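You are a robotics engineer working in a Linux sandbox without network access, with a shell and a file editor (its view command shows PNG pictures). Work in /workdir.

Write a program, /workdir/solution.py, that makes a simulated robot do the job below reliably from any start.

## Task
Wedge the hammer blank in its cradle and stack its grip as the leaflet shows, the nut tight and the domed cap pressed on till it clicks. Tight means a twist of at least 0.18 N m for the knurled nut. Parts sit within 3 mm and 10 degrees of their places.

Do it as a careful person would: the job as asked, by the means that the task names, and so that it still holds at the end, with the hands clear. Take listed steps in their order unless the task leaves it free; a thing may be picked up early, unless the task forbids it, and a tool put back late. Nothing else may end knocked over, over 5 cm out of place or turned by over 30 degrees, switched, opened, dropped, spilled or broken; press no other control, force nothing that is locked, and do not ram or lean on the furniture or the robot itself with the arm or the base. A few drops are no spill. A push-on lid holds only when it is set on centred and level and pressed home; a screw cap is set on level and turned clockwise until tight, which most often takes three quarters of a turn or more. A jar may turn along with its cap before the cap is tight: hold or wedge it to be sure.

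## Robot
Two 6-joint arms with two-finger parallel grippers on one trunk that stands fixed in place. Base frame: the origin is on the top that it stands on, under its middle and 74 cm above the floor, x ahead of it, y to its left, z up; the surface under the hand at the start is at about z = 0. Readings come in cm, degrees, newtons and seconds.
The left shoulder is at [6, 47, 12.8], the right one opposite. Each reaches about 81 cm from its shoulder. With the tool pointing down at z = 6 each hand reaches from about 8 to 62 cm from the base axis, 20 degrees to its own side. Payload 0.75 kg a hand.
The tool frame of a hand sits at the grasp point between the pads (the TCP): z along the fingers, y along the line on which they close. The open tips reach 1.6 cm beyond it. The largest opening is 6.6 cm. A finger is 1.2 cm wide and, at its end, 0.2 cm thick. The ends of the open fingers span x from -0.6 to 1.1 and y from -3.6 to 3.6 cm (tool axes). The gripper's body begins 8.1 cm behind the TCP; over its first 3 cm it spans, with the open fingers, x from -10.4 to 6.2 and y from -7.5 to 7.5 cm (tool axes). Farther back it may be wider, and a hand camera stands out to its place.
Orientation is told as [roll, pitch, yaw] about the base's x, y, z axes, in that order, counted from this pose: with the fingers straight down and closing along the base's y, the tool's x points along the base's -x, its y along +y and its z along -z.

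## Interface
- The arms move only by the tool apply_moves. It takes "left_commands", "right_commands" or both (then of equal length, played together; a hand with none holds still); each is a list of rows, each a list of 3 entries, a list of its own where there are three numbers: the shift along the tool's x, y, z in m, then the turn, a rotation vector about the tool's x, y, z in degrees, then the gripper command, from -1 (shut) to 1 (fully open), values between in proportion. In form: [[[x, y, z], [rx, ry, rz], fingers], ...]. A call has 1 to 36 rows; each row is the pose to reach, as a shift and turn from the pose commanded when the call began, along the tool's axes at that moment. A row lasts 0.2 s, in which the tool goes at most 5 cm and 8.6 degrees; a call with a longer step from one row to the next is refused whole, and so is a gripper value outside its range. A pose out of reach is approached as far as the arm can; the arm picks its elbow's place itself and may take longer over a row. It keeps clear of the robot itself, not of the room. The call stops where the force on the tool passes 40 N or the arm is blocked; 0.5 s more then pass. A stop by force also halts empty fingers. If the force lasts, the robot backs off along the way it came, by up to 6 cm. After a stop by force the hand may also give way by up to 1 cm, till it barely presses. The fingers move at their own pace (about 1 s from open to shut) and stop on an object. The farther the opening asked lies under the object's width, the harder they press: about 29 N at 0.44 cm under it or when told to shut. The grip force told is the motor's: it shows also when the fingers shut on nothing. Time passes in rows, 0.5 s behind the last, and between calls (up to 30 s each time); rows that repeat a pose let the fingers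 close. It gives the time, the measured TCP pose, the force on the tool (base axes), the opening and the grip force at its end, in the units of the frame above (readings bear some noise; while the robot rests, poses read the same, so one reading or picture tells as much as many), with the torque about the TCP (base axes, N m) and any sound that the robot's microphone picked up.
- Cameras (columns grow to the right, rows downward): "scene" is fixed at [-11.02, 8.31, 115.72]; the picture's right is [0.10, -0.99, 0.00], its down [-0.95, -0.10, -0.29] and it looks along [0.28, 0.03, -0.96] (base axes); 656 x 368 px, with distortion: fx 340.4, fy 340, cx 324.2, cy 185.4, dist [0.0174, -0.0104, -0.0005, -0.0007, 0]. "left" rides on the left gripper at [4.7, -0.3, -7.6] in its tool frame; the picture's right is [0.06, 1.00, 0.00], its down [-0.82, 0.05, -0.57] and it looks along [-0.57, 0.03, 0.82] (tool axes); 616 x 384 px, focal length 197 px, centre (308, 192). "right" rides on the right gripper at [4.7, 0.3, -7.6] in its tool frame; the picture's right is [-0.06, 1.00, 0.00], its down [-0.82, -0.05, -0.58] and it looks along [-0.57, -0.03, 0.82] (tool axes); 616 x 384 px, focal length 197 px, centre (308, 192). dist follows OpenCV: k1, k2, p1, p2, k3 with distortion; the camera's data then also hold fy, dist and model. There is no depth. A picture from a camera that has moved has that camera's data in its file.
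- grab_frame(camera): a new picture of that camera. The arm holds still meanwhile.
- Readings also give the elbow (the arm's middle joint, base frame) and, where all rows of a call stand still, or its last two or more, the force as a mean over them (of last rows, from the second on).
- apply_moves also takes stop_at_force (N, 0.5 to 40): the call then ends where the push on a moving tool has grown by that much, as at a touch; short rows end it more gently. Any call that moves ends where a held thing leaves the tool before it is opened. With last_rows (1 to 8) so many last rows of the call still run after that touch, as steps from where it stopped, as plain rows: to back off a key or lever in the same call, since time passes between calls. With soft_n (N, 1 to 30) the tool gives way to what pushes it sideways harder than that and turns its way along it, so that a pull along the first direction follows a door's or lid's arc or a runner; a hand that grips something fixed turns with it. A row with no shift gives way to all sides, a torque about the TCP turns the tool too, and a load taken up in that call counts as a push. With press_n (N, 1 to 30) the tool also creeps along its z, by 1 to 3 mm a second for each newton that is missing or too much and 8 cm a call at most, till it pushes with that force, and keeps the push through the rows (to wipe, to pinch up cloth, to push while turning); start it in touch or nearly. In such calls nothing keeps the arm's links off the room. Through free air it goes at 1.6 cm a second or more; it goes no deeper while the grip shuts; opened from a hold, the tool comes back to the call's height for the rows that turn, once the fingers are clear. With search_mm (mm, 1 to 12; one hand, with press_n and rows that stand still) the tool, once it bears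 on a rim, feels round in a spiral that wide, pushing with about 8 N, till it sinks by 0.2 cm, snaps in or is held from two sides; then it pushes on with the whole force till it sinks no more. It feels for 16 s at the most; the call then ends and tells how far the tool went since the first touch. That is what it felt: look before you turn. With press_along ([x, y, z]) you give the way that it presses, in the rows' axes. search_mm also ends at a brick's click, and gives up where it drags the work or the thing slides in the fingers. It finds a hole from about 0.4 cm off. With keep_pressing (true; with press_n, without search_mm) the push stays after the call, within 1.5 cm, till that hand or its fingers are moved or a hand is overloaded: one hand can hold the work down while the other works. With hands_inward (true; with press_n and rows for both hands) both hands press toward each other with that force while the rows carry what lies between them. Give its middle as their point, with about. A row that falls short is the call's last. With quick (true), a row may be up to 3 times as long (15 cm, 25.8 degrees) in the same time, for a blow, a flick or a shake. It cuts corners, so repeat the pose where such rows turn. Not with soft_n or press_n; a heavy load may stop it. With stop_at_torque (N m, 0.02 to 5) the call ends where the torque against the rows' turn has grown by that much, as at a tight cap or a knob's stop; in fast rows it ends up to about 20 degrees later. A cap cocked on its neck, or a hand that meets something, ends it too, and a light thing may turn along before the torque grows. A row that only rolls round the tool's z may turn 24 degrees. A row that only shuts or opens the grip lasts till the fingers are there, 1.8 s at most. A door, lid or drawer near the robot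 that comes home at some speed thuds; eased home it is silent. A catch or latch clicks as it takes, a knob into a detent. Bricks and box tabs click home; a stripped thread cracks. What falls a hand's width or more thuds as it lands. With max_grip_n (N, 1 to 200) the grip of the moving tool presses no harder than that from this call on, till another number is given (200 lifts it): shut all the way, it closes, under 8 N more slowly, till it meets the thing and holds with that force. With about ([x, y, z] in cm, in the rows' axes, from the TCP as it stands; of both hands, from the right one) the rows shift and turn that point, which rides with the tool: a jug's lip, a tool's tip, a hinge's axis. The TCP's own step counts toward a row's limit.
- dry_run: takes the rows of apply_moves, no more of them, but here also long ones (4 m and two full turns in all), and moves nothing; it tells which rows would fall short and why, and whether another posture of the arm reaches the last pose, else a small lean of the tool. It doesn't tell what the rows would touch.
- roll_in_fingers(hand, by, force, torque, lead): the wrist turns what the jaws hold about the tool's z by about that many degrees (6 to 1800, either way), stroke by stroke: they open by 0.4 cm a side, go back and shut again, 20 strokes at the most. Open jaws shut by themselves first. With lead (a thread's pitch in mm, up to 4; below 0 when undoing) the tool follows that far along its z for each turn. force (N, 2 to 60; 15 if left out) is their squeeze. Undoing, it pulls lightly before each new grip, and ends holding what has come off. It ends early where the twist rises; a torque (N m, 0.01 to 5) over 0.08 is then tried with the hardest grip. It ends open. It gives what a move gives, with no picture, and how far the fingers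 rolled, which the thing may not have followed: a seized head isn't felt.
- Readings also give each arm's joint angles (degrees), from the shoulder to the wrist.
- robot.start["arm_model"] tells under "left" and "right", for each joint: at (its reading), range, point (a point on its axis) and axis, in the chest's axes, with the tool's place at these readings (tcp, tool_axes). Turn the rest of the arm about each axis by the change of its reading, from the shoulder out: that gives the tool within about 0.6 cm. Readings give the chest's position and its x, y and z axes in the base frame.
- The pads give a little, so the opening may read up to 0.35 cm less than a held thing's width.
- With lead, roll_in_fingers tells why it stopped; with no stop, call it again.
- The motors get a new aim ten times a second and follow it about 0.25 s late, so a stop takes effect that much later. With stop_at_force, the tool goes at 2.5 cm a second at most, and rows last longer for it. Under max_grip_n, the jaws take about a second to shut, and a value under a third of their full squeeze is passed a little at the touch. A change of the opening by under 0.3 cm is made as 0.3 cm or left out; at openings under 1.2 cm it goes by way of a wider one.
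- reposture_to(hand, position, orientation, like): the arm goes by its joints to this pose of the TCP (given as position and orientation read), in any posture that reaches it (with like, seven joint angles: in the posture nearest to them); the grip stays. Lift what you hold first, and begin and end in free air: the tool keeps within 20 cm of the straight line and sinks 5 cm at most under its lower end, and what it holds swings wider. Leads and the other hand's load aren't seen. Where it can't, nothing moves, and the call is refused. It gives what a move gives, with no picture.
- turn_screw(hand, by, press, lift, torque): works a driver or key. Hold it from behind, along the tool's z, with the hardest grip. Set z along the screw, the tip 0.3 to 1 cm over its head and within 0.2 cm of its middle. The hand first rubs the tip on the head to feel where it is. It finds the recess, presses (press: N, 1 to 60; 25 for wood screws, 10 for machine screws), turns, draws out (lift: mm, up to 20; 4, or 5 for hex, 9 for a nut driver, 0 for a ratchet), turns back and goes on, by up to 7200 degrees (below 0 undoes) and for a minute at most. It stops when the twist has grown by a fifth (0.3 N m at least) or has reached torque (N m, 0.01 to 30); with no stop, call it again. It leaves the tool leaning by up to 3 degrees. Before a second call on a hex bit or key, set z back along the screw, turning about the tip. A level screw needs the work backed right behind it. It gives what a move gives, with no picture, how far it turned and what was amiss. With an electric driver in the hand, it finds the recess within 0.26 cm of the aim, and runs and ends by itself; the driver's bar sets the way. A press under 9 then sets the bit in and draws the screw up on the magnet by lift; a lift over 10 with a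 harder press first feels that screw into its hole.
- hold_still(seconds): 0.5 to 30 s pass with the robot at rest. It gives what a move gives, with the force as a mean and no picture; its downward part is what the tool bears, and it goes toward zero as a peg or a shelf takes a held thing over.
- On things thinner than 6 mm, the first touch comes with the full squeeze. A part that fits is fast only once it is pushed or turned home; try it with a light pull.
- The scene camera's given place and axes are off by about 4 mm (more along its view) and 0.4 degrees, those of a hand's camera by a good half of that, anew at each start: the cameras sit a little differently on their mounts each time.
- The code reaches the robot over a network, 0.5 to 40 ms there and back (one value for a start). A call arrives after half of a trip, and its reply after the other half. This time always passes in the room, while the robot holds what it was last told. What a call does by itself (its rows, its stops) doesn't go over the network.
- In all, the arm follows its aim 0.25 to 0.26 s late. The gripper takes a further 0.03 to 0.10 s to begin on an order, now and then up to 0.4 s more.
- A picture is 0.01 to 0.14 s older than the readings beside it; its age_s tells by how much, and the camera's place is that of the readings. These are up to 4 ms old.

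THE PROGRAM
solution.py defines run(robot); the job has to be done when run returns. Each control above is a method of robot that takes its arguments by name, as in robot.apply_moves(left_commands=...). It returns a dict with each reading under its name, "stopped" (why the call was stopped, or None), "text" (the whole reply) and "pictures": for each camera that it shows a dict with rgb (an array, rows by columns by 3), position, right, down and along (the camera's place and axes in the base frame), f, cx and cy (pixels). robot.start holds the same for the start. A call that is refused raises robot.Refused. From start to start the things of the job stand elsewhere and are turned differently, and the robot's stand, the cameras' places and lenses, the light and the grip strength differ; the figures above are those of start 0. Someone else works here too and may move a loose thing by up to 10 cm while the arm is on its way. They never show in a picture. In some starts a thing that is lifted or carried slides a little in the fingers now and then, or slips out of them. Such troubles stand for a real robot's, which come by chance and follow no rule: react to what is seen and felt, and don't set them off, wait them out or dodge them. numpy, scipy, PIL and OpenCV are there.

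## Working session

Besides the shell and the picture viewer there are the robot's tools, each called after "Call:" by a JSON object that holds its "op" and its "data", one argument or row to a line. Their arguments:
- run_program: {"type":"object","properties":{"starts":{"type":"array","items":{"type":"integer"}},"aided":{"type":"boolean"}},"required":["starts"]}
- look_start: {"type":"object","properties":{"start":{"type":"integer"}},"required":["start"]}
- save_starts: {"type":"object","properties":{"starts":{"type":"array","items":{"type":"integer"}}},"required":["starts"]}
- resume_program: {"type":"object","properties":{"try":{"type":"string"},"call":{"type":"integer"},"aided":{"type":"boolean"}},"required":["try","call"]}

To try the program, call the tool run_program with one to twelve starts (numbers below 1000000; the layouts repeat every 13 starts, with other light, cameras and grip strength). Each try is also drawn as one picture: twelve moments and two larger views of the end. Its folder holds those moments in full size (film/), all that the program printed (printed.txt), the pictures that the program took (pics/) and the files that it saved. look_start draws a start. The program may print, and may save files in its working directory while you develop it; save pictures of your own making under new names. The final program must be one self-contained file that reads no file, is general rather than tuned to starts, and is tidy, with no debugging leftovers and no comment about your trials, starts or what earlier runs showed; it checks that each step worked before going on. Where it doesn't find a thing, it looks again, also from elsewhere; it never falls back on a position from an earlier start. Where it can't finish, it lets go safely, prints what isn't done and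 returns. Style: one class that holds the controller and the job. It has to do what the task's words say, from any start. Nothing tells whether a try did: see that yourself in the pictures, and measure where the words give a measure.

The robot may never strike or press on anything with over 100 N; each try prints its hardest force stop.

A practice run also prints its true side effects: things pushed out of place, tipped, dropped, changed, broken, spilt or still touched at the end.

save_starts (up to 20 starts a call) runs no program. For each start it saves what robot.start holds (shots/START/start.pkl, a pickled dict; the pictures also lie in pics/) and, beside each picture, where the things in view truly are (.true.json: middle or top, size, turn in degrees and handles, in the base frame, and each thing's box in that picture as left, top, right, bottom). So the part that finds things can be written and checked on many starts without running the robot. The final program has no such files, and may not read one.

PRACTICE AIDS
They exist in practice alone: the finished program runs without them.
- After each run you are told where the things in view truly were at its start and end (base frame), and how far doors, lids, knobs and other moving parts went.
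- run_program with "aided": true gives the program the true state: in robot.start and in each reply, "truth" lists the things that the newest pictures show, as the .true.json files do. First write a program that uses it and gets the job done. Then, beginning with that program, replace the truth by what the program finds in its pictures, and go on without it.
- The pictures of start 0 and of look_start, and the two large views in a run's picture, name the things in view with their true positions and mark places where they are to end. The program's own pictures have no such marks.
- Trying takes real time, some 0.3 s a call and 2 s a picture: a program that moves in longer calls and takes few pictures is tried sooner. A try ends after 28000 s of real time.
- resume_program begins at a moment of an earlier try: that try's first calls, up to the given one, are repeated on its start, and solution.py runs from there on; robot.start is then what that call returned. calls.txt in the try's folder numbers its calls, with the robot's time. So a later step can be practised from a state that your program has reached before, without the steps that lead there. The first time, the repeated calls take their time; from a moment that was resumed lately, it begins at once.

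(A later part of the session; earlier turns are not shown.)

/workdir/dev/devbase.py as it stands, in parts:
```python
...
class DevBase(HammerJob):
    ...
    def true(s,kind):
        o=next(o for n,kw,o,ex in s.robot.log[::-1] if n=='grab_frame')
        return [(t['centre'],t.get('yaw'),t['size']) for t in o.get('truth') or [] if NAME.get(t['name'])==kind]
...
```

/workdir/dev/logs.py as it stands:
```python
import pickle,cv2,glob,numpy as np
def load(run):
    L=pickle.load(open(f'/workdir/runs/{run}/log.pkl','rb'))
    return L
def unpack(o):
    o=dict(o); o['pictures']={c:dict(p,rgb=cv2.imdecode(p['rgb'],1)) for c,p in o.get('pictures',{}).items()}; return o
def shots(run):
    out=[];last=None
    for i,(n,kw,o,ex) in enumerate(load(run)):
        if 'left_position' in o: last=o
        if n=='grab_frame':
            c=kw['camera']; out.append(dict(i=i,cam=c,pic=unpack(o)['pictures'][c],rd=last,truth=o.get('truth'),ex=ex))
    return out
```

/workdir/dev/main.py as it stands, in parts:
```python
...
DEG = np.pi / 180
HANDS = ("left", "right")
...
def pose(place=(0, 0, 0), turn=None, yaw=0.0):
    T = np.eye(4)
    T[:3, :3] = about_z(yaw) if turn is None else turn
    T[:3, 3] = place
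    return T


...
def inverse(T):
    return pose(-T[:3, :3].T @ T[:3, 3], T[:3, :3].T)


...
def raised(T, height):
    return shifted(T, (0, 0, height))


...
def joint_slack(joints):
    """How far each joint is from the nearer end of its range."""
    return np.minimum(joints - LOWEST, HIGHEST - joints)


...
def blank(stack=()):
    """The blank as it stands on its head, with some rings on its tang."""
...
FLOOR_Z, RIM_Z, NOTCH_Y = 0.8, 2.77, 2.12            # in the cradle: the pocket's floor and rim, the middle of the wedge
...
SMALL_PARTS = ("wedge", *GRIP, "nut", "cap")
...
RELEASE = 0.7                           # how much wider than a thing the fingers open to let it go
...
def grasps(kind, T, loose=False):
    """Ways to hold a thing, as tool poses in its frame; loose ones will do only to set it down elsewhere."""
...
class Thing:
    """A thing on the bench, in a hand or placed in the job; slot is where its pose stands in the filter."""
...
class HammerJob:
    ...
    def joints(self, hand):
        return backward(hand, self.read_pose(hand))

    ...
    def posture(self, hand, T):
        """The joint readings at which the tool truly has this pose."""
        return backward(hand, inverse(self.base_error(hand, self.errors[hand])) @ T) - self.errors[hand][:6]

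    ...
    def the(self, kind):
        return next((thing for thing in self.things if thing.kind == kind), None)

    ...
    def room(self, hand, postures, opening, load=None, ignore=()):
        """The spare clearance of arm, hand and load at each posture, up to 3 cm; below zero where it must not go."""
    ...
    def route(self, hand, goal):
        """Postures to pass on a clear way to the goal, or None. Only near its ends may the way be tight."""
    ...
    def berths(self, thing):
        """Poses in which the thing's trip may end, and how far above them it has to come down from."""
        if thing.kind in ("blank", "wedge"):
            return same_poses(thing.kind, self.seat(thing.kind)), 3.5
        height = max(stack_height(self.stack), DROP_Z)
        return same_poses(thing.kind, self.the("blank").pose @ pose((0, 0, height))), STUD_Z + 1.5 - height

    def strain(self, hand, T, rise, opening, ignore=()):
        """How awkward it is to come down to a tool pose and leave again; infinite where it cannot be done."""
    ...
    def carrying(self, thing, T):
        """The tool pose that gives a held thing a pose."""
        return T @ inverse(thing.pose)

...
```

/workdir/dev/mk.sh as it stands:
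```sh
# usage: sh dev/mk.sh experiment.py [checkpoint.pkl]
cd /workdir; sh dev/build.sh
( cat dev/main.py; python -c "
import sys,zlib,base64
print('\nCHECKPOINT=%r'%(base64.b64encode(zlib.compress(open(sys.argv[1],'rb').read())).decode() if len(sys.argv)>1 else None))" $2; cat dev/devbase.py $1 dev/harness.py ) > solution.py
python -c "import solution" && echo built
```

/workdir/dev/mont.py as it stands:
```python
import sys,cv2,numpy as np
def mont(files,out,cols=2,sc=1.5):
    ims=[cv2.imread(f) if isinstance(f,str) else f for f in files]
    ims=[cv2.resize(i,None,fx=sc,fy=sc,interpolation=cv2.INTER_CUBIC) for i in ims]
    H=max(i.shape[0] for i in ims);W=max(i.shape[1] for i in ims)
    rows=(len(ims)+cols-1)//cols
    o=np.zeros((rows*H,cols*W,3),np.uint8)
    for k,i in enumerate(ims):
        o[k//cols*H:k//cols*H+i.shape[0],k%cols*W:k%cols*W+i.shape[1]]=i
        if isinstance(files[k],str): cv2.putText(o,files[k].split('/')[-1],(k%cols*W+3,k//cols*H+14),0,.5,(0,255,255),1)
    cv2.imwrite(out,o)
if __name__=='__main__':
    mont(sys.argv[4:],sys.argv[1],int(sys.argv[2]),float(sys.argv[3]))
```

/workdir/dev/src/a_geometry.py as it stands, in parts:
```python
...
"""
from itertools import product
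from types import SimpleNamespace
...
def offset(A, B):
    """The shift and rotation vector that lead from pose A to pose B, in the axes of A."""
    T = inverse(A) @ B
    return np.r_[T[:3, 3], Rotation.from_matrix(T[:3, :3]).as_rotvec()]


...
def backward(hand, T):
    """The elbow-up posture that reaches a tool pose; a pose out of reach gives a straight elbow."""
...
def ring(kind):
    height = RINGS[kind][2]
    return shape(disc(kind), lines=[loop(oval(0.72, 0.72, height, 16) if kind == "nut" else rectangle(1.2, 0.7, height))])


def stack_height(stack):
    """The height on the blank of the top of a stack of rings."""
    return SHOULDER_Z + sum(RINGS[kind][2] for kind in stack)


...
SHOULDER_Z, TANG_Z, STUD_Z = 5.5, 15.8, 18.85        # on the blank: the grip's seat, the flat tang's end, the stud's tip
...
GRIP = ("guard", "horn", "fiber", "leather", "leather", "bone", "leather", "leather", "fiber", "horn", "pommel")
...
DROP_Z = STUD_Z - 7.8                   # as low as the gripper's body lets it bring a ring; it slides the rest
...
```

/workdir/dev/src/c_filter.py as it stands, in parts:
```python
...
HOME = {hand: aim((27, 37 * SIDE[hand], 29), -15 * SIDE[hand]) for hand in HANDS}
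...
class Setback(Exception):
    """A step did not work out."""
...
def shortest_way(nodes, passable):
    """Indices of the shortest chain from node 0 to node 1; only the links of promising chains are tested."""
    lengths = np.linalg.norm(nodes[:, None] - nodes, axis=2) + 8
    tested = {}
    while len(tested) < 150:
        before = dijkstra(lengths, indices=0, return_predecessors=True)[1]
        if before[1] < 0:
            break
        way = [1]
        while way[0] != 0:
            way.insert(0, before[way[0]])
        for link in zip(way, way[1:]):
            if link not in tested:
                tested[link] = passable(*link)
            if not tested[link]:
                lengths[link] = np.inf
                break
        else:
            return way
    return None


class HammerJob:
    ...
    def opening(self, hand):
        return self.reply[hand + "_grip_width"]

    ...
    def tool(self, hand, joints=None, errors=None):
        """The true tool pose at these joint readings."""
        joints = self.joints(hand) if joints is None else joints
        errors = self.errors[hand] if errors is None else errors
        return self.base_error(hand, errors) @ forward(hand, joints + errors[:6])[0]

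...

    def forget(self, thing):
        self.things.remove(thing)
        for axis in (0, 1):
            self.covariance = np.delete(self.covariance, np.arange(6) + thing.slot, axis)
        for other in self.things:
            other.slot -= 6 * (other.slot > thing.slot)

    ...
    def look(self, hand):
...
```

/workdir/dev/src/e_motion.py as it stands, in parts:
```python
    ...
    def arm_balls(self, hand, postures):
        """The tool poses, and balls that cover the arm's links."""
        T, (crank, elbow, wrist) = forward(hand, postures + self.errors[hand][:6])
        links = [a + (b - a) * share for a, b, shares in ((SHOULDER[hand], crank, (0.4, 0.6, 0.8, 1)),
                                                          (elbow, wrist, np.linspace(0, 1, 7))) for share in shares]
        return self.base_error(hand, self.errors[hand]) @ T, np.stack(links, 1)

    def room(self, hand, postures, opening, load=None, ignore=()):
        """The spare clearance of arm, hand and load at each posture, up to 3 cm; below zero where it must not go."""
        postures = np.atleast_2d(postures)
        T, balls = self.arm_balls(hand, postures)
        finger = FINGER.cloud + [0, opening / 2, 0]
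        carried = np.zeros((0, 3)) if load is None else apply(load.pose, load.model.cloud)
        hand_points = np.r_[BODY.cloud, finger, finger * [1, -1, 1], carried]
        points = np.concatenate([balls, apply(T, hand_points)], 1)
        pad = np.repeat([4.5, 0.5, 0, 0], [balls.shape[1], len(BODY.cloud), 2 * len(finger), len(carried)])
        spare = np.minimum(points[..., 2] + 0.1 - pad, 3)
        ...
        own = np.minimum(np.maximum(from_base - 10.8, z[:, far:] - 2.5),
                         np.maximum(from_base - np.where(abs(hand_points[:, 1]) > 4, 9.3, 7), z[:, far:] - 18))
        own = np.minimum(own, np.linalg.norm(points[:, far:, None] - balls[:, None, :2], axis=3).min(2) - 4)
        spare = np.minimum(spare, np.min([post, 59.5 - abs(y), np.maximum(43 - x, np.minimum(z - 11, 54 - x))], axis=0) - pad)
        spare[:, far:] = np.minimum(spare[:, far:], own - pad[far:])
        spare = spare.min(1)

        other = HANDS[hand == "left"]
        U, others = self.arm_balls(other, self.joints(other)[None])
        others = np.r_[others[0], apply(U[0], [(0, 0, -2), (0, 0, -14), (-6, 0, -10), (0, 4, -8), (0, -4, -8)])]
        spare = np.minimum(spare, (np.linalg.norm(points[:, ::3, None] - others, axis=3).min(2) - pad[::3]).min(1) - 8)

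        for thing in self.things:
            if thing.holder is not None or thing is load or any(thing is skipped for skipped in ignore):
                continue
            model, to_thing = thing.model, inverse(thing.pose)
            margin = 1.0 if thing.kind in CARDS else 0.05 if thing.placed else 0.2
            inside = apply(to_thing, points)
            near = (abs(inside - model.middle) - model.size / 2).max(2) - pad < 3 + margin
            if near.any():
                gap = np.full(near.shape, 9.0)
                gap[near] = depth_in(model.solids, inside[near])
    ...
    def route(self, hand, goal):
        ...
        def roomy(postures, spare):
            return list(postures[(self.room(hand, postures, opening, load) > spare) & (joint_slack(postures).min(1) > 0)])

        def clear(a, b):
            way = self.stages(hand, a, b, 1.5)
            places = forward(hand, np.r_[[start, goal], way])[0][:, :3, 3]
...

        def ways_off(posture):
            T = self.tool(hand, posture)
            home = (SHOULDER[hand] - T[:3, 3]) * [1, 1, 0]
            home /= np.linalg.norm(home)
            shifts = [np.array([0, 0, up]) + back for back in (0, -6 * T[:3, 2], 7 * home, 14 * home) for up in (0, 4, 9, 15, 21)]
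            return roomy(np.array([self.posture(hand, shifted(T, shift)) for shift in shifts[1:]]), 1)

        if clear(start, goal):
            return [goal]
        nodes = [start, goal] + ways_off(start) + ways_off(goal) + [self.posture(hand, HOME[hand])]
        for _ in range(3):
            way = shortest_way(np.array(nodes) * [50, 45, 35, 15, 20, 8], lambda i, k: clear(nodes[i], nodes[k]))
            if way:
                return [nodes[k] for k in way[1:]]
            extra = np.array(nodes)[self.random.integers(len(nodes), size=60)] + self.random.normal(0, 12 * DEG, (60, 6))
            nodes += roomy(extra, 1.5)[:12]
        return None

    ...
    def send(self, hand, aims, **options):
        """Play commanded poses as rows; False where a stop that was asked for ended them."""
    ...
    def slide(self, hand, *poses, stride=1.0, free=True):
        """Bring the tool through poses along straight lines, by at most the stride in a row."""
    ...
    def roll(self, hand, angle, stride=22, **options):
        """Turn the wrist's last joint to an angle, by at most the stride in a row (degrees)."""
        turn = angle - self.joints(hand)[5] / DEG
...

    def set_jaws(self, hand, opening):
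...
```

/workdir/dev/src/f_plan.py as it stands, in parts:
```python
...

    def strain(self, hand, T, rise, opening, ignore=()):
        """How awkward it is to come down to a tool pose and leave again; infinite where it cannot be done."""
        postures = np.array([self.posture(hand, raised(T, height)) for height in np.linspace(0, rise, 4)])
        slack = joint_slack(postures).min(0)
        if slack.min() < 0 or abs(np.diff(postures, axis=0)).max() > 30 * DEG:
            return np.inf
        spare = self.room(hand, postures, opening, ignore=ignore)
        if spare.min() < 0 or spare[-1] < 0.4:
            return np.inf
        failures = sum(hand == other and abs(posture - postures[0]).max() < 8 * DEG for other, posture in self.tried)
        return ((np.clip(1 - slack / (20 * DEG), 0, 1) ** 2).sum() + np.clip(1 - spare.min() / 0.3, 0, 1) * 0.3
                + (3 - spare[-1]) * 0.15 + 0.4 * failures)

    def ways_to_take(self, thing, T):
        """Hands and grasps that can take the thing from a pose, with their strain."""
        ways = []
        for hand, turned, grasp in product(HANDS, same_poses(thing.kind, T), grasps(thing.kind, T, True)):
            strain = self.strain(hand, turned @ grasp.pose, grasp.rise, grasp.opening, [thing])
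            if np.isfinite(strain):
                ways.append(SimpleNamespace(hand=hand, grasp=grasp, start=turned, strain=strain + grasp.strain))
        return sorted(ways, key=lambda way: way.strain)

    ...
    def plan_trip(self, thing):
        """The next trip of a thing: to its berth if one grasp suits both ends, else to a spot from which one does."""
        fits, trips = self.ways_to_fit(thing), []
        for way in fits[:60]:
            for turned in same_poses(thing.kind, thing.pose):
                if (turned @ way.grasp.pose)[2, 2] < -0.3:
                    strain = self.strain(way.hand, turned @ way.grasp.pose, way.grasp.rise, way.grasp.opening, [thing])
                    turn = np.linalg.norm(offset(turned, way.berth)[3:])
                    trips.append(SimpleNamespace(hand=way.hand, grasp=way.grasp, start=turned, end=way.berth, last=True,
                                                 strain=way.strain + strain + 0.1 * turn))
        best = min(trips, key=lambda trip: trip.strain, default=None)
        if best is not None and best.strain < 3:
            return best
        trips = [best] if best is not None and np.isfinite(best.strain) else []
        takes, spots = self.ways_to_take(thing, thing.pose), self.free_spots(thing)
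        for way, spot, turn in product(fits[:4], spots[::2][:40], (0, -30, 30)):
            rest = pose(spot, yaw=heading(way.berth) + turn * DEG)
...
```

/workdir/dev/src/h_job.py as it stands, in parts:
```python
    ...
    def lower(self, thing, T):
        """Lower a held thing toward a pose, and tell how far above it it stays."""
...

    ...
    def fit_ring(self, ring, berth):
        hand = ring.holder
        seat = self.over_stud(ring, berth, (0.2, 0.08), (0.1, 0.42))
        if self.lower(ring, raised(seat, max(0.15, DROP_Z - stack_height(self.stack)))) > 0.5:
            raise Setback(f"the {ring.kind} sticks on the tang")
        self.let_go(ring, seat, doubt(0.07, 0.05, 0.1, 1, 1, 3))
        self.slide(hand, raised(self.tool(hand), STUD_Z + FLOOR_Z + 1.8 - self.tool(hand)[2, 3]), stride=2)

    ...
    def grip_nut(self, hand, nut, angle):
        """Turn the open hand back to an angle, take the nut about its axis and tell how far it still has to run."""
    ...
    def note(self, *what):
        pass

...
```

```bash
cd /workdir; grep -v -e '  fit' -e settle -e spot -e FOUND -e large -e CHECKP -e ' seat ' runs/025_start27/notes.txt | cut -c1-150 | sed 's/\[(\[.*//' | head -120
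```

```text
28 58s trip blank left True 0.03
36 86s width blank 0.58 0.58
43 102s blank in [0.01 0.01 1.11 1.55 3.43 0.28]
44 104s lowered 0.31
47 108s confirm blank True [-0.03  0.04  0.  ] 
47 108s SETBACK no grasp brings the wedge to its place
74 167s trip wedge right True 1.60
76 187s recognise wedge 3.90 [ 3.9  -2.81 -2.41 -3.63 -2.63 -3.67 -3.28 -2.45 -2.06]
81 194s width wedge 3.50 3.60
83 196s SETBACK the right arm has no clear way
120 276s trip wedge right True 0.84
122 298s recognise wedge 8.33 [ 8.33  1.15 -2.96 -2.73  1.2  -1.91 -2.45 -0.46 -2.43]
127 305s width wedge 3.50 3.60
133 321s ready [-0.01 -0.03  0.48]
134 323s down [ 0.07  0.04 -0.19]
135 328s rubbed [-0.29  0.08  0.  ]
140 333s ready [-0.13  0.08  0.53]
141 335s down [-0.16  0.21  0.04]
142 340s rubbed [ 0.04 -0.02 -0.64]
143 342s lowered 1.18
147 347s confirm wedge True [-0.04  0.01  0.01] 
147 347s trip guard right True 2.30
149 354s recognise guard 6.89 [ 1.31  6.89 -3.95 -3.28 -1.8  -0.63  0.52  1.35 -3.42]
153 360s width guard 2.92 3.00
161 375s ready [-0.02  0.07  0.29]
162 376s down [-0.16 -0.08 -0.25]
163 382s rubbed [ 0.11  0.08 -0.46]
164 385s lowered 0.25
167 389s confirm guard True [ 0.02 -0.04  0.09] 
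167 389s trip horn right True 0.65
170 399s SETBACK the horn is not where it was
197 457s trip horn left False 1.95
199 481s recognise horn 5.98 [-1.66  0.54  5.98  2.22  1.39 -0.05  0.32  0.98  1.47]
207 491s width horn 2.72 2.72
216 510s trip horn left True 0.50
218 518s recognise horn 4.49 [-1.67 -0.21  4.49  1.16  1.38  0.02 -0.42  0.81 -0.01]
224 526s width horn 2.48 2.60
230 534s ready [0.03 0.07 0.27]
231 536s down [ 0.05  0.18 -0.03]
232 542s rubbed [ 0.06  0.15 -0.03]
236 545s ready [-0.04 -0.    0.22]
237 547s down [ 0.01 -0.05 -0.65]
238 551s lowered 0.03
241 554s confirm horn True [ 0.07  0.03 -0.01] 
241 554s trip fiber right False 1.87
244 567s recognise fiber 7.25 [-0.34 -1.31  1.85  7.25  0.24 -2.22 -2.48 -0.17 -4.24]
250 575s width fiber 2.48 2.60
258 588s trip fiber right True 0.50
260 589s recognise fiber 7.94 [-1.44 -1.    1.68  7.94  0.54 -1.72 -2.54  0.23 -4.  ]
265 596s width fiber 2.48 2.60
272 605s ready [-0.03 -0.05  0.39]
273 607s down [-0.1  -0.04 -0.47]
274 611s lowered 0.51
274 611s SETBACK the fiber sticks on the tang
310 685s trip fiber right True 0.76
312 701s recognise fiber 7.58 [-1.74 -0.91  1.09  7.58 -0.08 -2.08 -1.76 -0.84 -4.33]
316 706s width fiber 2.48 2.60
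324 720s ready [-0.11  0.02  0.17]
325 722s down [-0.05  0.   -0.57]
326 725s lowered 0.72
326 725s SETBACK the fiber sticks on the tang
362 802s trip fiber right True 0.85
364 816s recognise fiber 7.63 [-1.42 -1.27  1.79  7.63  0.45 -2.1  -2.75 -0.9  -4.07]
370 824s width fiber 2.48 2.60
377 835s ready [ 0.08 -0.04  0.35]
378 837s down [-0.12  0.04 -0.58]
379 841s lowered 0.73
379 841s SETBACK the fiber sticks on the tang
415 919s trip fiber right True 0.96
417 937s recognise fiber 7.86 [-1.75 -0.77  0.81  7.86  0.41 -0.73 -2.74 -1.48 -3.05]
422 944s width fiber 2.48 2.60
429 956s ready [ 0.07 -0.    0.34]
430 958s down [-0.06  0.01 -0.41]
431 961s lowered 0.35
434 964s confirm fiber True [ 0.07 -0.03  0.02] 
434 964s trip leather right True 1.12
436 969s recognise leather 7.11 [-0.52  1.54 -0.5  -0.31  7.11  0.14 -1.16  1.3  -4.2 ]
444 979s width leather 2.58 2.73
450 987s ready [ 0.08 -0.03  0.42]
451 989s down [ 0.01  0.05 -0.46]
452 993s lowered 0.06
455 996s confirm leather True [0.   0.03 0.07] 
455 996s trip leather right True 0.83
457 1000s recognise leather 7.76 [ 0.08  1.81 -0.25  0.26  7.76  1.1  -1.12  1.75 -4.17]
463 1008s width leather 2.58 2.73
470 1018s ready [-0.11  0.06  0.28]
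471 1020s down [-0.01 -0.02 -0.49]
472 1024s lowered 0.56
472 1024s SETBACK the leather sticks on the tang
508 1098s trip leather right True 0.65
510 1113s recognise leather 7.57 [-0.87  1.64 -0.62 -0.67  7.57  1.1  -0.93  2.33 -3.5 ]
516 1121s width leather 2.58 2.73
524 1134s ready [-0.06  0.03  0.28]
525 1136s down [-0.1   0.04 -0.72]
526 1139s lowered 0.50
526 1139s SETBACK the leather sticks on the tang
562 1212s trip leather right True 0.75
564 1227s recognise leather 7.27 [-1.13  1.79 -0.44 -0.32  7.27  1.16 -1.22  2.23 -4.27]
568 1233s width leather 2.58 2.73
575 1243s ready [ 0.03 -0.    0.22]
576 1245s down [-0.05  0.04 -0.39]
577 1249s lowered 0.35
580 1252s confirm leather True [-0.    0.05  0.04] 
580 1252s trip bone left False 1.72
584 1271s recognise bone 7.03 [-1.02  4.4  -0.95 -0.91  1.65  7.03  4.5   1.64 -2.08]
588 1277s width bone 2.79 2.95
596 1293s trip bone left True 0.50
598 1294s recognise bone 7.56 [-0.99  4.35 -0.81 -1.06  1.13  7.56  4.41  1.09 -1.59]
603 1301s width bone 2.79 2.95
611 1312s ready [-0.07  0.02  0.26]
612 1314s down [ 0.04 -0.01 -0.43]
613 1317s lowered 0.61
613 1317s SETBACK the bone sticks on the tang
649 1392s trip bone left True 0.74
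651 1410s recognise bone 7.45 [-1.01  3.1  -0.61 -1.14  1.11  7.45  4.    1.34 -2.2 ]
655 1415s width bone 2.79 2.95
662 1427s ready [-0.04 -0.07  0.33]
663 1429s down [-0.17  0.01 -0.56]
664 1432s lowered 0.62
664 1432s SETBACK the bone sticks on the tang
```

```bash
cd /workdir; grep -v -e '  fit' -e settle -e spot -e FOUND -e large -e CHECKP -e ' seat ' -e recognise -e ' ready' -e ' down' runs/025_start27/notes.txt | awk '$1>860' | cut -c1-150 | grep -v -e 'width' -e 'trip bone' ; grep -e ' seat ' runs/025_start27/notes.txt | cut -c1-110; grep -e FOUND runs/025_start27/notes.txt | cut -c1-330 | sed -n '1,4p;16,20p'
```

```text
872 1890s lowered 0.51
872 1890s SETBACK the bone sticks on the tang
925 2006s lowered 0.34
928 2009s confirm bone True [0.01 0.02 0.04] [([18.0, -2.0, 11.7], -88.0, [3.6, 2.9, 1.2])]
928 2009s trip leather left True 0.62
945 2036s lowered 0.25
948 2040s confirm leather True [-0.05  0.01  0.02] [([18.0, -2.0, 12.8], -89.0, [3.4, 2.7, 1.1]), ([18.0, -2.0, 10.5], -88.0, [3.4, 2.7, 1.1]), ([24.5
948 2040s trip leather right False 1.82
965 2078s trip leather right True 0.51
982 2102s lowered 0.31
985 2105s confirm leather True [-0.   -0.01 -0.06] [([18.0, -2.0, 12.8], -89.0, [3.4, 2.7, 1.1]), ([18.0, -2.0, 10.5], -88.0, [3.4, 2.7, 1.1]), ([18.0
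985 2105s trip fiber left False 2.03
993 2126s SETBACK the fingers did not close on the fiber
1020 2184s trip fiber left False 2.02
1034 2223s trip fiber left True 0.62
1049 2250s lowered 0.32
1052 2253s confirm fiber True [-0.02  0.01 -0.02] [([18.0, -2.0, 8.5], -89.0, [3.2, 2.6, 0.8]), ([18.0, -2.0, 14.9], 89.0, [3.2, 2.6, 0.8])]
1052 2253s trip horn right False 2.00
1068 2294s trip horn right True 0.51
1086 2319s lowered 0.47
1089 2322s confirm horn True [ 0.01  0.04 -0.06] [([18.0, -2.0, 7.6], 91.0, [3.2, 2.6, 1.0]), ([18.0, -2.0, 15.8], 90.0, [3.2, 2.6, 1.0])]
1089 2322s trip pommel left False 1.79
1105 2352s trip pommel left True 0.48
1121 2374s lowered 0.15
1124 2377s confirm pommel True [-0.01 -0.02 -0.02] [([18.0, -2.0, 16.7], -90.0, [4.0, 3.2, 1.0])]
1124 2377s SETBACK no grasp brings the nut to its place
1151 2440s trip nut right True 0.66
1167 2478s rubbed [-0.24  0.17 -0.19]
1172 2488s rubbed [ 0.07  0.1  -0.73]
1173 2490s lowered 0.08
1180 2508s stroke 0.35 True 0.13 154.68 [([18.0, -2.0, 18.4], 124.0, [2.7, 2.7, 1.2])]
1185 2522s stroke 0.23 True 0.10 154.36 [([18.0, -2.0, 18.3], 175.0, [2.7, 2.7, 1.2])]
1193 2537s stroke 0.12 True 0.12 154.53 [([18.0, -2.0, 18.3], -132.0, [2.7, 2.7, 1.2])]
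1198 2550s stroke 0.02 True 0.14 154.39 [([18.0, -2.0, 18.2], -80.0, [2.7, 2.7, 1.2])]
1203 2562s stroke 0.00 True 0.09 154.01 [([18.0, -2.0, 18.1], -30.0, [2.7, 2.7, 1.2])]
1208 2574s stroke 0.00 True 0.10 154.34 [([18.0, -2.0, 18.0], 24.0, [2.7, 2.7, 1.2])]
1214 2589s STOP stopped in row 14 (right hand): the torque grew by the amount asked; the commanded pose is now the measured one
1214 2589s stroke 0.00 False -0.14 92.95 [([18.0, -2.0, 17.9], 76.0, [2.7, 2.7, 1.2])]
1222 2602s twist 0.25 0 29.44 [([18.0, -2.0, 17.9], -168.0, [2.7, 2.7, 1.2])]
1229 2613s twist 0.25 0 29.24 [([18.0, -2.0, 17.8], 167.0, [2.7, 2.7, 1.2])]
1235 2623s twist 0.25 0 29.80 [([18.0, -2.0, 17.8], 165.0, [2.7, 2.7, 1.2])]
1241 2631s STOP stopped in row 5 (right hand): the torque grew by the amount asked; the commanded pose is now the measured one
1241 2631s twist 0.25 1 2.20 [([18.0, -2.0, 17.8], 160.0, [2.7, 2.7, 1.2])]
1249 2642s STOP stopped in row 8 (right hand): the torque grew by the amount asked; the commanded pose is now the measured one
1249 2642s twist 0.25 2 24.30 [([18.1, -2.0, 17.8], 153.0, [2.7, 2.7, 1.2])]
1252 2645s confirm nut True [-0.12  0.   -0.25] [([18.0, -2.0, 17.8], 143.0, [2.7, 2.7, 1.2])]
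1252 2645s trip cap right True 1.77
1267 2672s lowered 0.80
1268 2674s HEARD snap
1268 2674s lowered 1.39
1272 2679s confirm cap True [-0.01  0.01  0.2 ] [([18.0, -2.0, 19.5], -104.0, [1.6, 1.6, 1.6])]
1275 2685s END []
74 167s seat wedge [ 3.18  3.76  0.14 -0.09 -0.52  1.17  1.78 -0.18 -1.09 -0.96 -0.16  1.65]
120 276s seat wedge [ 3.6   4.    0.46 -1.22 -0.67  1.44  1.93 -0.67 -1.35 -0.89  0.4   2.57]
197 457s seat horn [-4.   -3.07 -3.73 -4.45 -4.9  -3.2  -2.85 -2.6  -4.43 -0.37 -3.48 -3.1 ]
310 685s seat fiber [-1.45 -4.95  2.83  0.73  2.49  2.47  2.52 -0.53  2.52  1.46  0.23  0.48]
362 802s seat fiber [-1.28 -5.11  2.58  0.38  3.28  2.41  2.92 -0.83  1.7   2.26  0.46  0.47]
415 919s seat fiber [-0.56 -0.11  2.79  0.97  2.28  2.53  2.34 -0.55  2.74  3.2  -1.49 -0.41]
508 1098s seat leather [ 0.44 -4.9   3.29  3.64  2.15 -0.19  1.56  1.73  2.38 -3.99  1.36  1.65]
562 1212s seat leather [ 2.4  -5.68  2.24  3.71  1.48  0.01  1.15  1.88  2.18 -3.9   0.86  1.34]
649 1392s seat bone [-6.97 -6.77 -1.45 -1.67 -0.49 -0.09 -0.08 -0.16 -1.59 -2.98 -0.49  0.55]
700 1507s seat bone [-6.88 -6.87 -1.58 -2.09 -0.21 -0.02 -0.2  -0.98 -2.23 -2.97 -0.36  0.63]
751 1621s seat bone [-6.95 -6.99 -1.85 -1.82  0.53 -0.16  0.04 -0.32 -1.72 -3.08 -0.25  0.52]
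802 1732s seat bone [-6.97 -6.9  -1.9  -1.75  1.01 -0.51 -0.21 -0.81 -1.77 -2.94  0.18  0.91]
855 1847s seat bone [-7.2  -6.87 -1.75 -1.95  0.16 -0.27 -0.36 -0.73 -2.31  4.87 -0.26  0.21]
908 1965s seat bone [-7.22 -6.79 -1.02 -1.46  0.07 -0.19  0.37 -0.41 -2.23 -2.9   0.29  0.54]
1020 2184s seat fiber [-4.95 -5.12  0.93 -0.26  0.6  -1.27  0.72  1.57  0.25 -3.25 -1.34 -0.65]
1151 2440s seat nut [-3.49 -3.31  0.16  1.73 -2.92 -0.64  0.94 -0.62  1.59 -2.4  -1.51 -0.26]
28 58s FOUND cradle(18.1,-2.3) leaflet(39.4,7.0) chart(33.4,-31.3) blank(34.7,19.6) wedge(18.9,-22.4) guard(1.9,-26.4) horn(6.9,-28.2) fiber(16.6,32.3) leather(7.4,-22.1) leather(4.9,10.2) bone(1.3,26.4) leather(29.1,24.2) leather(24.4,-36.1) fiber(27.4,-25.9) horn(12.6,9.9) pommel(22.7,28.4) nut(13.2,-22.1) cap(29.3,-21.3) MISS
74 167s FOUND cradle(18.0,-2.3) leaflet(39.4,7.0) chart(33.4,-31.3) blank*(18.1,-2.2) wedge(18.9,-22.4) guard(1.8,-26.4) horn(6.8,-28.1) fiber(16.6,32.3) leather(7.3,-22.1) leather(4.9,10.2) bone(1.2,26.4) leather(24.4,-36.1) leather(29.1,24.2) fiber(27.4,-26.0) horn(12.5,9.9) pommel(22.7,28.4) nut(13.1,-22.1) cap(29.2,-21.3) MI
120 276s FOUND cradle(18.0,-2.3) leaflet(39.4,7.0) chart(33.4,-31.3) blank*(18.1,-2.2) wedge(18.8,-20.5) guard(1.9,-26.4) horn(6.9,-28.2) fiber(16.6,32.3) leather(24.4,-36.0) leather(29.1,24.1) bone(1.2,26.4) leather(7.4,-22.1) leather(4.9,10.1) fiber(27.4,-25.9) horn(12.5,9.9) pommel(22.7,28.4) nut(13.2,-22.1) cap(29.3,-21.3) M
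197 457s FOUND cradle(18.0,-2.3) leaflet(39.4,7.0) chart(33.4,-31.3) blank*(18.1,-2.2) wedge*(20.2,-2.3) horn(5.4,5.4) fiber(16.6,32.2) leather(4.9,10.1) leather(29.1,24.1) bone(1.3,26.4) leather(7.4,-22.1) leather(24.4,-36.0) fiber(27.4,-25.9) horn(6.9,-28.1) pommel(22.7,28.4) nut(13.2,-22.0) cap(29.3,-21.3) MISSING 0
1020 2184s FOUND cradle(18.0,-2.3) leaflet(39.4,7.0) chart(33.4,-31.3) blank*(18.0,-2.3) wedge*(20.2,-2.3) fiber(17.5,35.1) horn(6.8,-28.1) pommel(22.6,28.3) nut(13.1,-22.1) cap(29.2,-21.3) MISSING 0
1151 2440s FOUND cradle(18.0,-2.3) leaflet(39.4,7.0) chart(33.4,-31.3) blank*(18.0,-2.2) wedge*(20.2,-2.3) nut(13.2,-22.1) cap(29.2,-21.3) MISSING 0
```

```bash
cd /workdir; cat tmp/rd.py; grep -e '^170 ' -e '^83 ' runs/025_start27/notes.txt | cut -c1-150; python dev/pics.py 025_start27 2 1 all 170 76 83 122
```

```text
import sys,os;sys.path.insert(0,'/workdir/dev')
from viz import *
run,base,a,b,h=sys.argv[1],int(sys.argv[2]),int(sys.argv[3]),int(sys.argv[4]),sys.argv[5]
L=load(run)
for c in range(a,min(b+1,base+len(L))):
    n,kw,o,ex=L[c-base]
    if h+'_position' in o:
        print(c,n[:6],len(kw.get(h+'_commands',[])),{k:v for k,v in kw.items() if 'commands' not in k and k!='hand'},o[h+'_position'],'j6',o[h+'_joint angles'][6],'F',o[h+'_wrist_force'],'M',o[h+'_moment'],'w',o[h+'_grip_width'],o[h+'_grip_force'],o['stopped'],[l for l in o['text'].split('\n') if not l.startswith(('left','right','chest','time','truth'))])
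    elif n=='grab_frame': print(c,'   pic',[(t['centre'],t.get('yaw')) for t in o.get('truth') or [] if NAME.get(t['name']) in sys.argv[6:]])
83 196s   fit wedge 0.88 110 3 [-0.03  0.12  0.1 ] [-2.61  0.6   0.11]
83 196s   fit cradle 0.90 251 0 [-0.01 -0.02  0.01] [-0.01 -0.    0.03]
83 196s   fit leather 0.90 103 1 [0.14 0.1  0.08] [-0.05  0.01 -0.11]
83 196s   fit fiber 0.92 67 1 [-0.02  0.07  0.02] [-0.    0.    0.13]
83 196s   fit nut none
83 196s   fit cap none
83 196s SETBACK the right arm has no clear way
170 399s   fit horn 0.00 100 0 [-0.02 -0.03 -0.  ] [ 0.    0.   -0.05]
170 399s   fit cradle 0.83 51 0 [ 0.   -0.01  0.03] [0.04 0.03 0.  ]
170 399s   fit leather 0.82 95 1 [ 0.02 -0.05  0.03] [ 0.01 -0.02  1.17]
170 399s SETBACK the horn is not where it was
```

View /workdir/tmp/a.png

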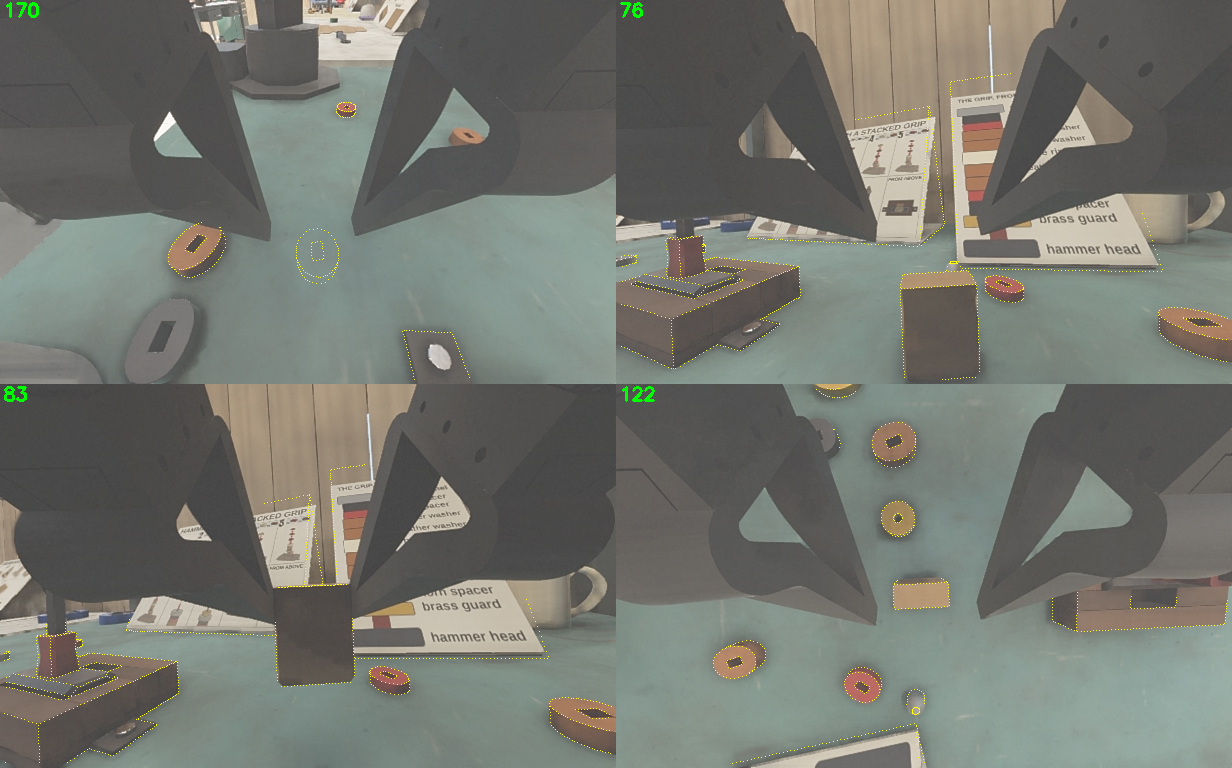

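```bash
cd /workdir; cat > dev/state.py <<'E'
import sys;sys.path.insert(0,'/workdir/dev')
from viz import *
def job_at(run,call,base=0,L=None):
    L=L or load(run); i=call-base; ex=L[min(i+1,len(L)-1)][3]; rd=next(L[k][2] for k in range(i,-1,-1) if 'left_position' in L[k][2])
    class R: start=unpack(L[0][2])
    j=HammerJob.__new__(HammerJob); j.reply=rd; j.errors=ex['errors']; j.mount=ex['mount']; j.covariance=np.eye(36+6*len(ex['things']))*1e-6; j.last_look={h:np.zeros(6) for h in HANDS}
    j.random=np.random.default_rng(0); j.things=[]; j.stack=ex.get('stack',()); j.tried=[]; j.jaws={h:0 for h in HANDS}; j.lead=ex['lead']; j.command=ex['command']; j.todo=list(('blank',)+SMALL_PARTS)
    for n,(k,T,hd,b) in enumerate(ex['things']):
        t=Thing(k,T,36+6*n); t.holder,t.placed=hd,b; j.things.append(t)
        if k=='blank': t.model=blank(j.stack)
    return j
E
cat > tmp/t41.py <<'E'
import sys;sys.path.insert(0,'dev')
from state import *
j=job_at('025_start27',83); w=j.the('wedge'); h='right'
print(j.joints(h)/DEG, j.room(h,j.joints(h),3.5,w))
for b in j.berths(w)[0]:
    T=j.carrying(w,raised(b,RIM_Z-FLOOR_Z+1.5)); q=j.posture(h,T); print(q/DEG,joint_slack(q).min()/DEG,j.room(h,q,3.5,w), j.route(h,q) is not None)
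E
python tmp/t41.py; python tmp/rd.py 025_start27 0 272 275 right | cut -c1-200;  python tmp/rd.py 025_start27 0 985 994 left fiber | cut -c1-250; grep -e '^98[5-9] ' -e '^99[0-3] ' runs/025_start27/notes.txt | cut -c1-150
```

```text
[100.05 -10.63 151.71 -73.92  56.66 134.39] [2.61]
[ 95.3   30.2   93.04 -59.9   76.32 121.26] 35.795788612133954 [-1.11] False
[  54.57   48.52   58.88   46.85  106.9  -125.13] 13.099256950458269 [0.68] True
272 apply_ 3 {} [17.94, -2.03, 21.98] j6 -15.9 F [1.8, 6.9, 1.7] M [-0.12, 0.04, -0.03] w 2.48 21.5 None []
273 apply_ 8 {} [17.93, -2.09, 21.12] j6 -15.8 F [1.6, 4.0, 1.5] M [-0.11, -0.03, 0.01] w 2.48 20.9 None []
274 apply_ 15 {} [17.87, -2.07, 14.31] j6 -16.8 F [-1.0, -1.6, 0.8] M [-0.03, 0.12, 0.01] w 2.48 21.1 None []
275 apply_ 2 {} [17.89, -2.07, 14.3] j6 -16.8 F [-0.8, -2.7, 0.7] M [-0.04, 0.07, 0.03] w 2.48 21.3 None []
985    pic [([18.0, -2.0, 8.5], -89.0), ([16.4, 32.6, 0.4], -93.0)]
986 apply_ 0 {} [27.13, 37.83, 29.53] j6 15.6 F [0.1, 0.8, -0.2] M [-0.01, 0.04, -0.02] w 3.4 0.1 None []
987 apply_ 20 {} [17.23, 31.6, 5.75] j6 150.8 F [1.2, -1.1, -1.3] M [0.07, 0.06, -0.03] w 4.28 0.2 None []
988    pic [([18.0, -2.0, 8.5], -89.0), ([16.4, 32.6, 0.4], -93.0)]
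989 apply_ 6 {} [17.07, 31.75, 3.76] j6 151.6 F [0.9, 1.1, -0.2] M [-0.05, 0.07, -0.02] w 4.28 0.1 None []
990    pic [([18.0, -2.0, 8.5], -89.0), ([16.4, 32.6, 0.4], -93.0)]
991 apply_ 5 {} [17.09, 31.77, 2.3] j6 153.6 F [1.3, -0.7, -3.6] M [-0.05, -0.04, -0.04] w 4.28 0.0 None []
992 apply_ 2 {} [17.13, 31.75, 2.33] j6 153.7 F [0.2, -0.2, -1.8] M [0.01, 0.06, -0.03] w 0.0 16.7 None []
993 apply_ 2 {} [17.11, 31.72, 2.32] j6 153.7 F [-0.5, -2.0, -3.3] M [0.1, -0.08, 0.05] w 4.35 0.0 None []
994 apply_ 9 {} [17.11, 32.0, 11.66] j6 146.2 F [-0.9, 4.1, -0.9] M [-0.14, 0.0, -0.09] w 4.35 0.1 None []
985 2105s   fit leather 0.65 75 2 [ 0.04  0.01 -0.14] [ 1.16  0.28 -1.43]
985 2105s   fit cradle 0.85 127 0 [-0.03  0.   -0.01] [-0.01 -0.   -0.03]
985 2105s confirm leather True [-0.   -0.01 -0.06] [([18.0, -2.0, 12.8], -89.0, [3.4, 2.7, 1.1]), ([18.0, -2.0, 10.5], -88.0, [3.4, 2.7, 1.1]), ([18.0
985 2105s CHECKPOINT 10fiber
985 2105s trip fiber left False 2.03
988 2119s   fit fiber 0.84 91 0 [-0.03  0.03  0.05] [-0.02 -0.01 -0.98]
988 2119s   fit pommel 0.73 139 1 [ 0.05  0.02 -0.01] [ 0.04 -0.04 -0.1 ]
988 2119s recognise fiber 7.75 [-1.65 -0.65  0.89  7.75  0.14 -2.24 -2.72 -1.23 -3.53]
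989 2121s settle [-0.05  0.03  0.01] 0.21 [ 0.02 -0.07  0.07  0.18 -0.04 -0.2 ]
990 2121s   fit fiber 0.79 94 1 [-0.    0.02  0.01] [-0.02 -0.    0.45]
990 2121s   fit pommel 0.65 149 1 [ 0.02  0.02 -0.  ] [ 0.01 -0.04 -0.12]
991 2123s settle [ 0.01 -0.    0.04] 0.12 [ 0.09 -0.09 -0.05 -0.13  0.1   0.19]
992 2124s width fiber 0.00 2.72
993 2126s SETBACK the fingers did not close on the fiber
```

```bash
cd /workdir; cat >> tmp/t41.py <<'E'
b=j.berths(w)[0][0]; T=j.carrying(w,raised(b,RIM_Z-FLOOR_Z+1.5)); q=j.posture(h,T)
print(T); print(inverse(w.pose))
for t in j.things:
    if t is not w:
        r=j.room(h,q,3.5,w,ignore=[o for o in j.things if o is not t])
        if r<1: print(t.kind,r, j.room(h,q,3.5,None,ignore=[o for o in j.things if o is not t]))
print(j.room(h,q,3.5,w,ignore=j.things))
for g in grasps('wedge',b):
    if np.linalg.norm(g.pose[:3,:3]-inverse(w.pose)[:3,:3])<.2: print(g.pose, [j.strain(h,bb@g.pose,3.5,g.width+RELEASE,[w]) for bb in j.berths(w)[0]],[j.room(h,j.posture(h,raised(b,z)@g.pose),4.3,None,[w]) for z in (0,1,2,3,3.5)])
E
python tmp/t41.py | tail -22
```

```text
leather [-1.11] [-1.11]
bone [-1.11] [-1.11]
leather [-1.11] [-1.11]
leather [-1.11] [-1.11]
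fiber [-1.11] [-1.11]
horn [-1.11] [-1.11]
pommel [-1.11] [-1.11]
nut [-1.11] [-1.11]
cap [-1.11] [-1.11]
[-1.11]
[[-0.   -1.    0.   -0.  ]
 [-0.64  0.    0.77 -0.84]
 [-0.77  0.   -0.64  4.41]
 [ 0.    0.    0.    1.  ]] [inf, np.float64(0.2688990661668879)] [array([-1.55]), array([-1.66]), array([-1.02]), array([-0.37]), array([-0.05])]
[[-0.   -1.    0.   -0.  ]
 [-0.57  0.    0.82 -0.9 ]
 [-0.82  0.   -0.57  4.33]
 [ 0.    0.    0.    1.  ]] [inf, np.float64(0.3611197347488711)] [array([-1.11]), array([-0.81]), array([-0.5]), array([-0.2]), array([-0.04])]
[[-0.   -1.    0.   -0.  ]
 [-0.5   0.    0.87 -0.95]
 [-0.87  0.   -0.5   4.25]
 [ 0.    0.    0.    1.  ]] [inf, np.float64(0.7157477596776558)] [array([-2.48]), array([-2.19]), array([-1.9]), array([-1.6]), array([-1.45])]
```

```bash
cd /workdir; python - <<'E'
def sub(path, old, new, count=1):
    s=open(path).read(); assert old in s, (path, old[:60]); open(path,'w').write(s.replace(old,new,count))
M='dev/src/e_motion.py'
sub(M,'''    def room(self, hand, postures, opening, load=None, ignore=()):
        """The spare clearance of arm, hand and load at each posture, up to 3 cm; below zero where it must not go."""''',
'''    def room(self, hand, postures, opening, load=None, ignore=None, alone=False):
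        """The spare clearance of arm, hand and load at each posture, up to 3 cm; below zero where it must not go.

        Alone means that the other arm will have gone home by then.
        """''')
sub(M,"self.arm_balls(other, self.joints(other)[None])","self.arm_balls(other, (backward(other, HOME[other]) if alone else self.joints(other))[None])")
sub(M,"if thing.holder is not None or thing is load or any(thing is skipped for skipped in ignore):","if thing.holder is not None or thing is ignore:")
sub(M,'''        nodes = [start, goal] + ways_off(start) + ways_off(goal) + [self.posture(hand, HOME[hand])]
        for _ in range(3):
            way = shortest_way(np.array(nodes) * [50, 45, 35, 15, 20, 8], lambda i, k: clear(nodes[i], nodes[k]))
''','''        nodes = [start, goal] + ways_off(start) + ways_off(goal) + [self.posture(hand, HOME[hand])]
        aloft = [np.r_[waist, nodes[-1][1:3], posture[3:]] for waist in (nodes[-1][0], start[0], goal[0]) for posture in (start, goal)]
        nodes += roomy(np.array(aloft), 1.5)
        passable = cache(lambda i, k: clear(nodes[i], nodes[k]))
        for _ in range(6):
            way = shortest_way(np.array(nodes) * [50, 45, 35, 15, 20, 8], passable)
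''')
sub('dev/src/a_geometry.py',"from itertools import product","from functools import cache\nfrom itertools import product")
C='dev/src/c_filter.py'
sub(C,'''    tested = {}
    while len(tested) < 150:
        before''','''    for _ in range(10 * len(nodes)):
        before''')
sub(C,'''        for link in zip(way, way[1:]):
            if link not in tested:
                tested[link] = passable(*link)
            if not tested[link]:
                lengths[link] = np.inf
                break
        else:
            return way
''','''        blocked = next((link for link in zip(way, way[1:]) if not passable(*link)), None)
        if blocked is None:
            return way
        lengths[blocked] = np.inf
''')
F='dev/src/f_plan.py'
sub(F,"def strain(self, hand, T, rise, opening, ignore=()):","def strain(self, hand, T, rise, opening, ignore=None):")
sub(F,"spare = self.room(hand, postures, opening, ignore=ignore)","spare = self.room(hand, postures, opening, ignore=ignore, alone=True)")
s=open(F).read(); s=s.replace(", [thing])",", thing)"); open(F,'w').write(s)
sub(F,'''                    turn = np.linalg.norm(offset(turned, way.berth)[3:])
''','''                    turn = np.linalg.norm(np.subtract(*(self.posture(way.hand, T @ way.grasp.pose) for T in (turned, way.berth))))
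''')
H='dev/src/h_job.py'
sub(H,'''        if self.lower(ring, raised(seat, max(0.15, DROP_Z - stack_height(self.stack)))) > 0.5:
            raise Setback(f"the {ring.kind} sticks on the tang")
''','''        goal = raised(seat, max(0.1, DROP_Z - stack_height(self.stack)))
        left = self.lower(ring, goal)
        for extra in (0.5, 1.1):
            if left > 0.25:
                left = self.lower(ring, raised(goal, -extra)) - extra
        if left > np.clip(TANG_Z + FLOOR_Z - goal[2, 3] - 0.5, 0.4, 1.5):
            raise Setback(f"the {ring.kind} sticks on the tang")
''')
E
sh dev/build.sh; python tmp/t41.py 2>&1| head -3; ls runs/021_start0/*.pkl
cat > dev/e18.py <<'E'
class Dev(DevBase):
    def restore(s,blob):
        s.__dict__.update(pickle.loads(zlib.decompress(base64.b64decode(blob)))); D=s.things; s.things=[]
        for d in D:
            t=Thing(d.kind,d.pose,d.slot); t.placed=d.built; s.things.append(t)
        for t in [t for t in s.things if t.kind in GRIP]: s.forget(t)
        s.stack=GRIP; s.the('blank').model=blank(GRIP); s.todo=['nut','cap']; s.tried=[]; s.clicked=False; s.close_views=[]
    def main(s):
        nut=s.the('nut'); hand='left'
        def yaw(): s.look(hand); return s.true('nut')[0][1]
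        def steps(n,d):
            out=[]; y0=yaw(); j0=s.joints(hand)[5]/DEG
            for k in range(n):
                s.send(hand,[s.command[hand]@pose(yaw=d*DEG)])
                out.append('%.0f:%.2f/%.2f'%(s.joints(hand)[5]/DEG-j0,s.reply[hand+'_moment'][2],s.opening(hand))+('[%d]'%yaw() if k%3==2 else ''))
            s.note('steps',y0,' '.join(out))
        s.slide(hand,raised(s.tool(hand),-3.3))
        steps(6,3); steps(6,-3)
        for k in range(2):
            s.grip_nut(hand,nut,-30); steps(21,3); s.set_jaws(hand,3.5)
        for k in range(4):
            s.grip_nut(hand,nut,-30); y=yaw(); f=s.roll(hand,30,10,stop_at_torque=.3); s.note('stroke .3',f,y,yaw(),s.joints(hand)[5]/DEG,s.reply[hand+'_moment'][2]); s.set_jaws(hand,3.5)
        s.grip_nut(hand,nut,-30); steps(21,3); s.set_jaws(hand,3.5)
        s.grip_nut(hand,nut,30); steps(30,-3); s.set_jaws(hand,3.5)
E
sh dev/mk.sh dev/e18.py runs/021_start0/cp_cap_542.pkl
```

```text
[100.05 -10.63 151.71 -73.92  56.66 134.39] [2.61]
[ 95.3   30.2   93.04 -59.9   76.32 121.26] 35.795788612133954 [-1.11] False
[  54.57   48.52   58.88   46.85  106.9  -125.13] 13.099256950458269 [0.68] True
runs/021_start0/cp_cap_542.pkl
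runs/021_start0/cp_capheld_567.pkl
runs/021_start0/cp_capon_575.pkl
runs/021_start0/log.pkl
built
```

Call:
{"op": "resume_program", "data": {
  "try": "021_start0",
  "call": 542,
  "aided": true
}}

```text
start 0: the program ran to its end; ended at 1060 s after 200 calls; force stops 0; side effects: none; picture: runs/026_start0/film.png
truly, at the start (base frame, cm): forged hammer blank middle [32.8, 23.6, 9.4], turned -85.0 degrees; oak wedge middle [27.5, 0.5, 2.3], turned -88.0 degrees; brass guard middle [1.3, -15.9, 0.4], turned -136.0 degrees; horn spacer middle [1.9, 18.5, 0.5], turned -65.0 degrees; fiber spacer middle [21.9, -11.4, 0.4], turned -127.0 degrees; leather washer middle [22.6, 41.6, 0.6], turned -90.0 degrees; leather washer middle [10.6, -0.8, 0.6], turned -78.0 degrees; bone ring middle [-0.7, 26.7, 0.6], turned -66.0 degrees; leather washer middle [16.4, -25.2, 0.6], turned -62.0 degrees; leather washer middle [11.1, 22.4, 0.6], turned -142.0 degrees; fiber spacer middle [19.0, 36.3, 0.4], turned -75.0 degrees; horn spacer middle [0.9, -10.0, 0.5], turned -97.0 degrees; steel pommel middle [25.0, 26.4, 0.5], turned -134.0 degrees; knurled nut middle [22.7, -2.9, 0.6], turned -61.0 degrees; domed cap middle [22.6, -20.9, 0.8], turned -70.0 degrees; mug middle [49.0, -39.5, 4.8], turned -99.0 degrees
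truly, at the end (base frame, cm): forged hammer blank middle [18.0, 8.0, 10.2], turned -89.0 degrees; oak wedge middle [20.1, 7.9, 3.1], turned -90.0 degrees; brass guard middle [18.0, 8.0, 6.7], turned -90.0 degrees; horn spacer middle [18.0, 8.0, 7.6], turned -90.0 degrees; fiber spacer middle [18.0, 8.0, 8.5], turned -90.0 degrees; leather washer middle [18.0, 8.0, 9.4], turned 92.0 degrees; leather washer middle [18.0, 8.0, 10.5], turned 92.0 degrees; bone ring middle [18.0, 8.0, 11.7], turned 91.0 degrees; leather washer middle [18.0, 8.0, 12.8], turned 87.0 degrees; leather washer middle [18.0, 8.0, 13.9], turned 90.0 degrees; fiber spacer middle [18.0, 8.0, 14.9], turned 92.0 degrees; steel pommel middle [18.0, 8.0, 16.8], turned -90.0 degrees; knurled nut middle [18.0, 8.0, 17.9], turned 87.0 degrees; domed cap middle [22.6, -20.9, 0.8], turned -70.0 degrees; grip chart middle [40.1, -17.6, 13.3], turned -105.0 degrees; leaflet middle [47.3, 19.3, 13.3], turned -92.0 degrees
calls 200 real 399 cpu 3
```

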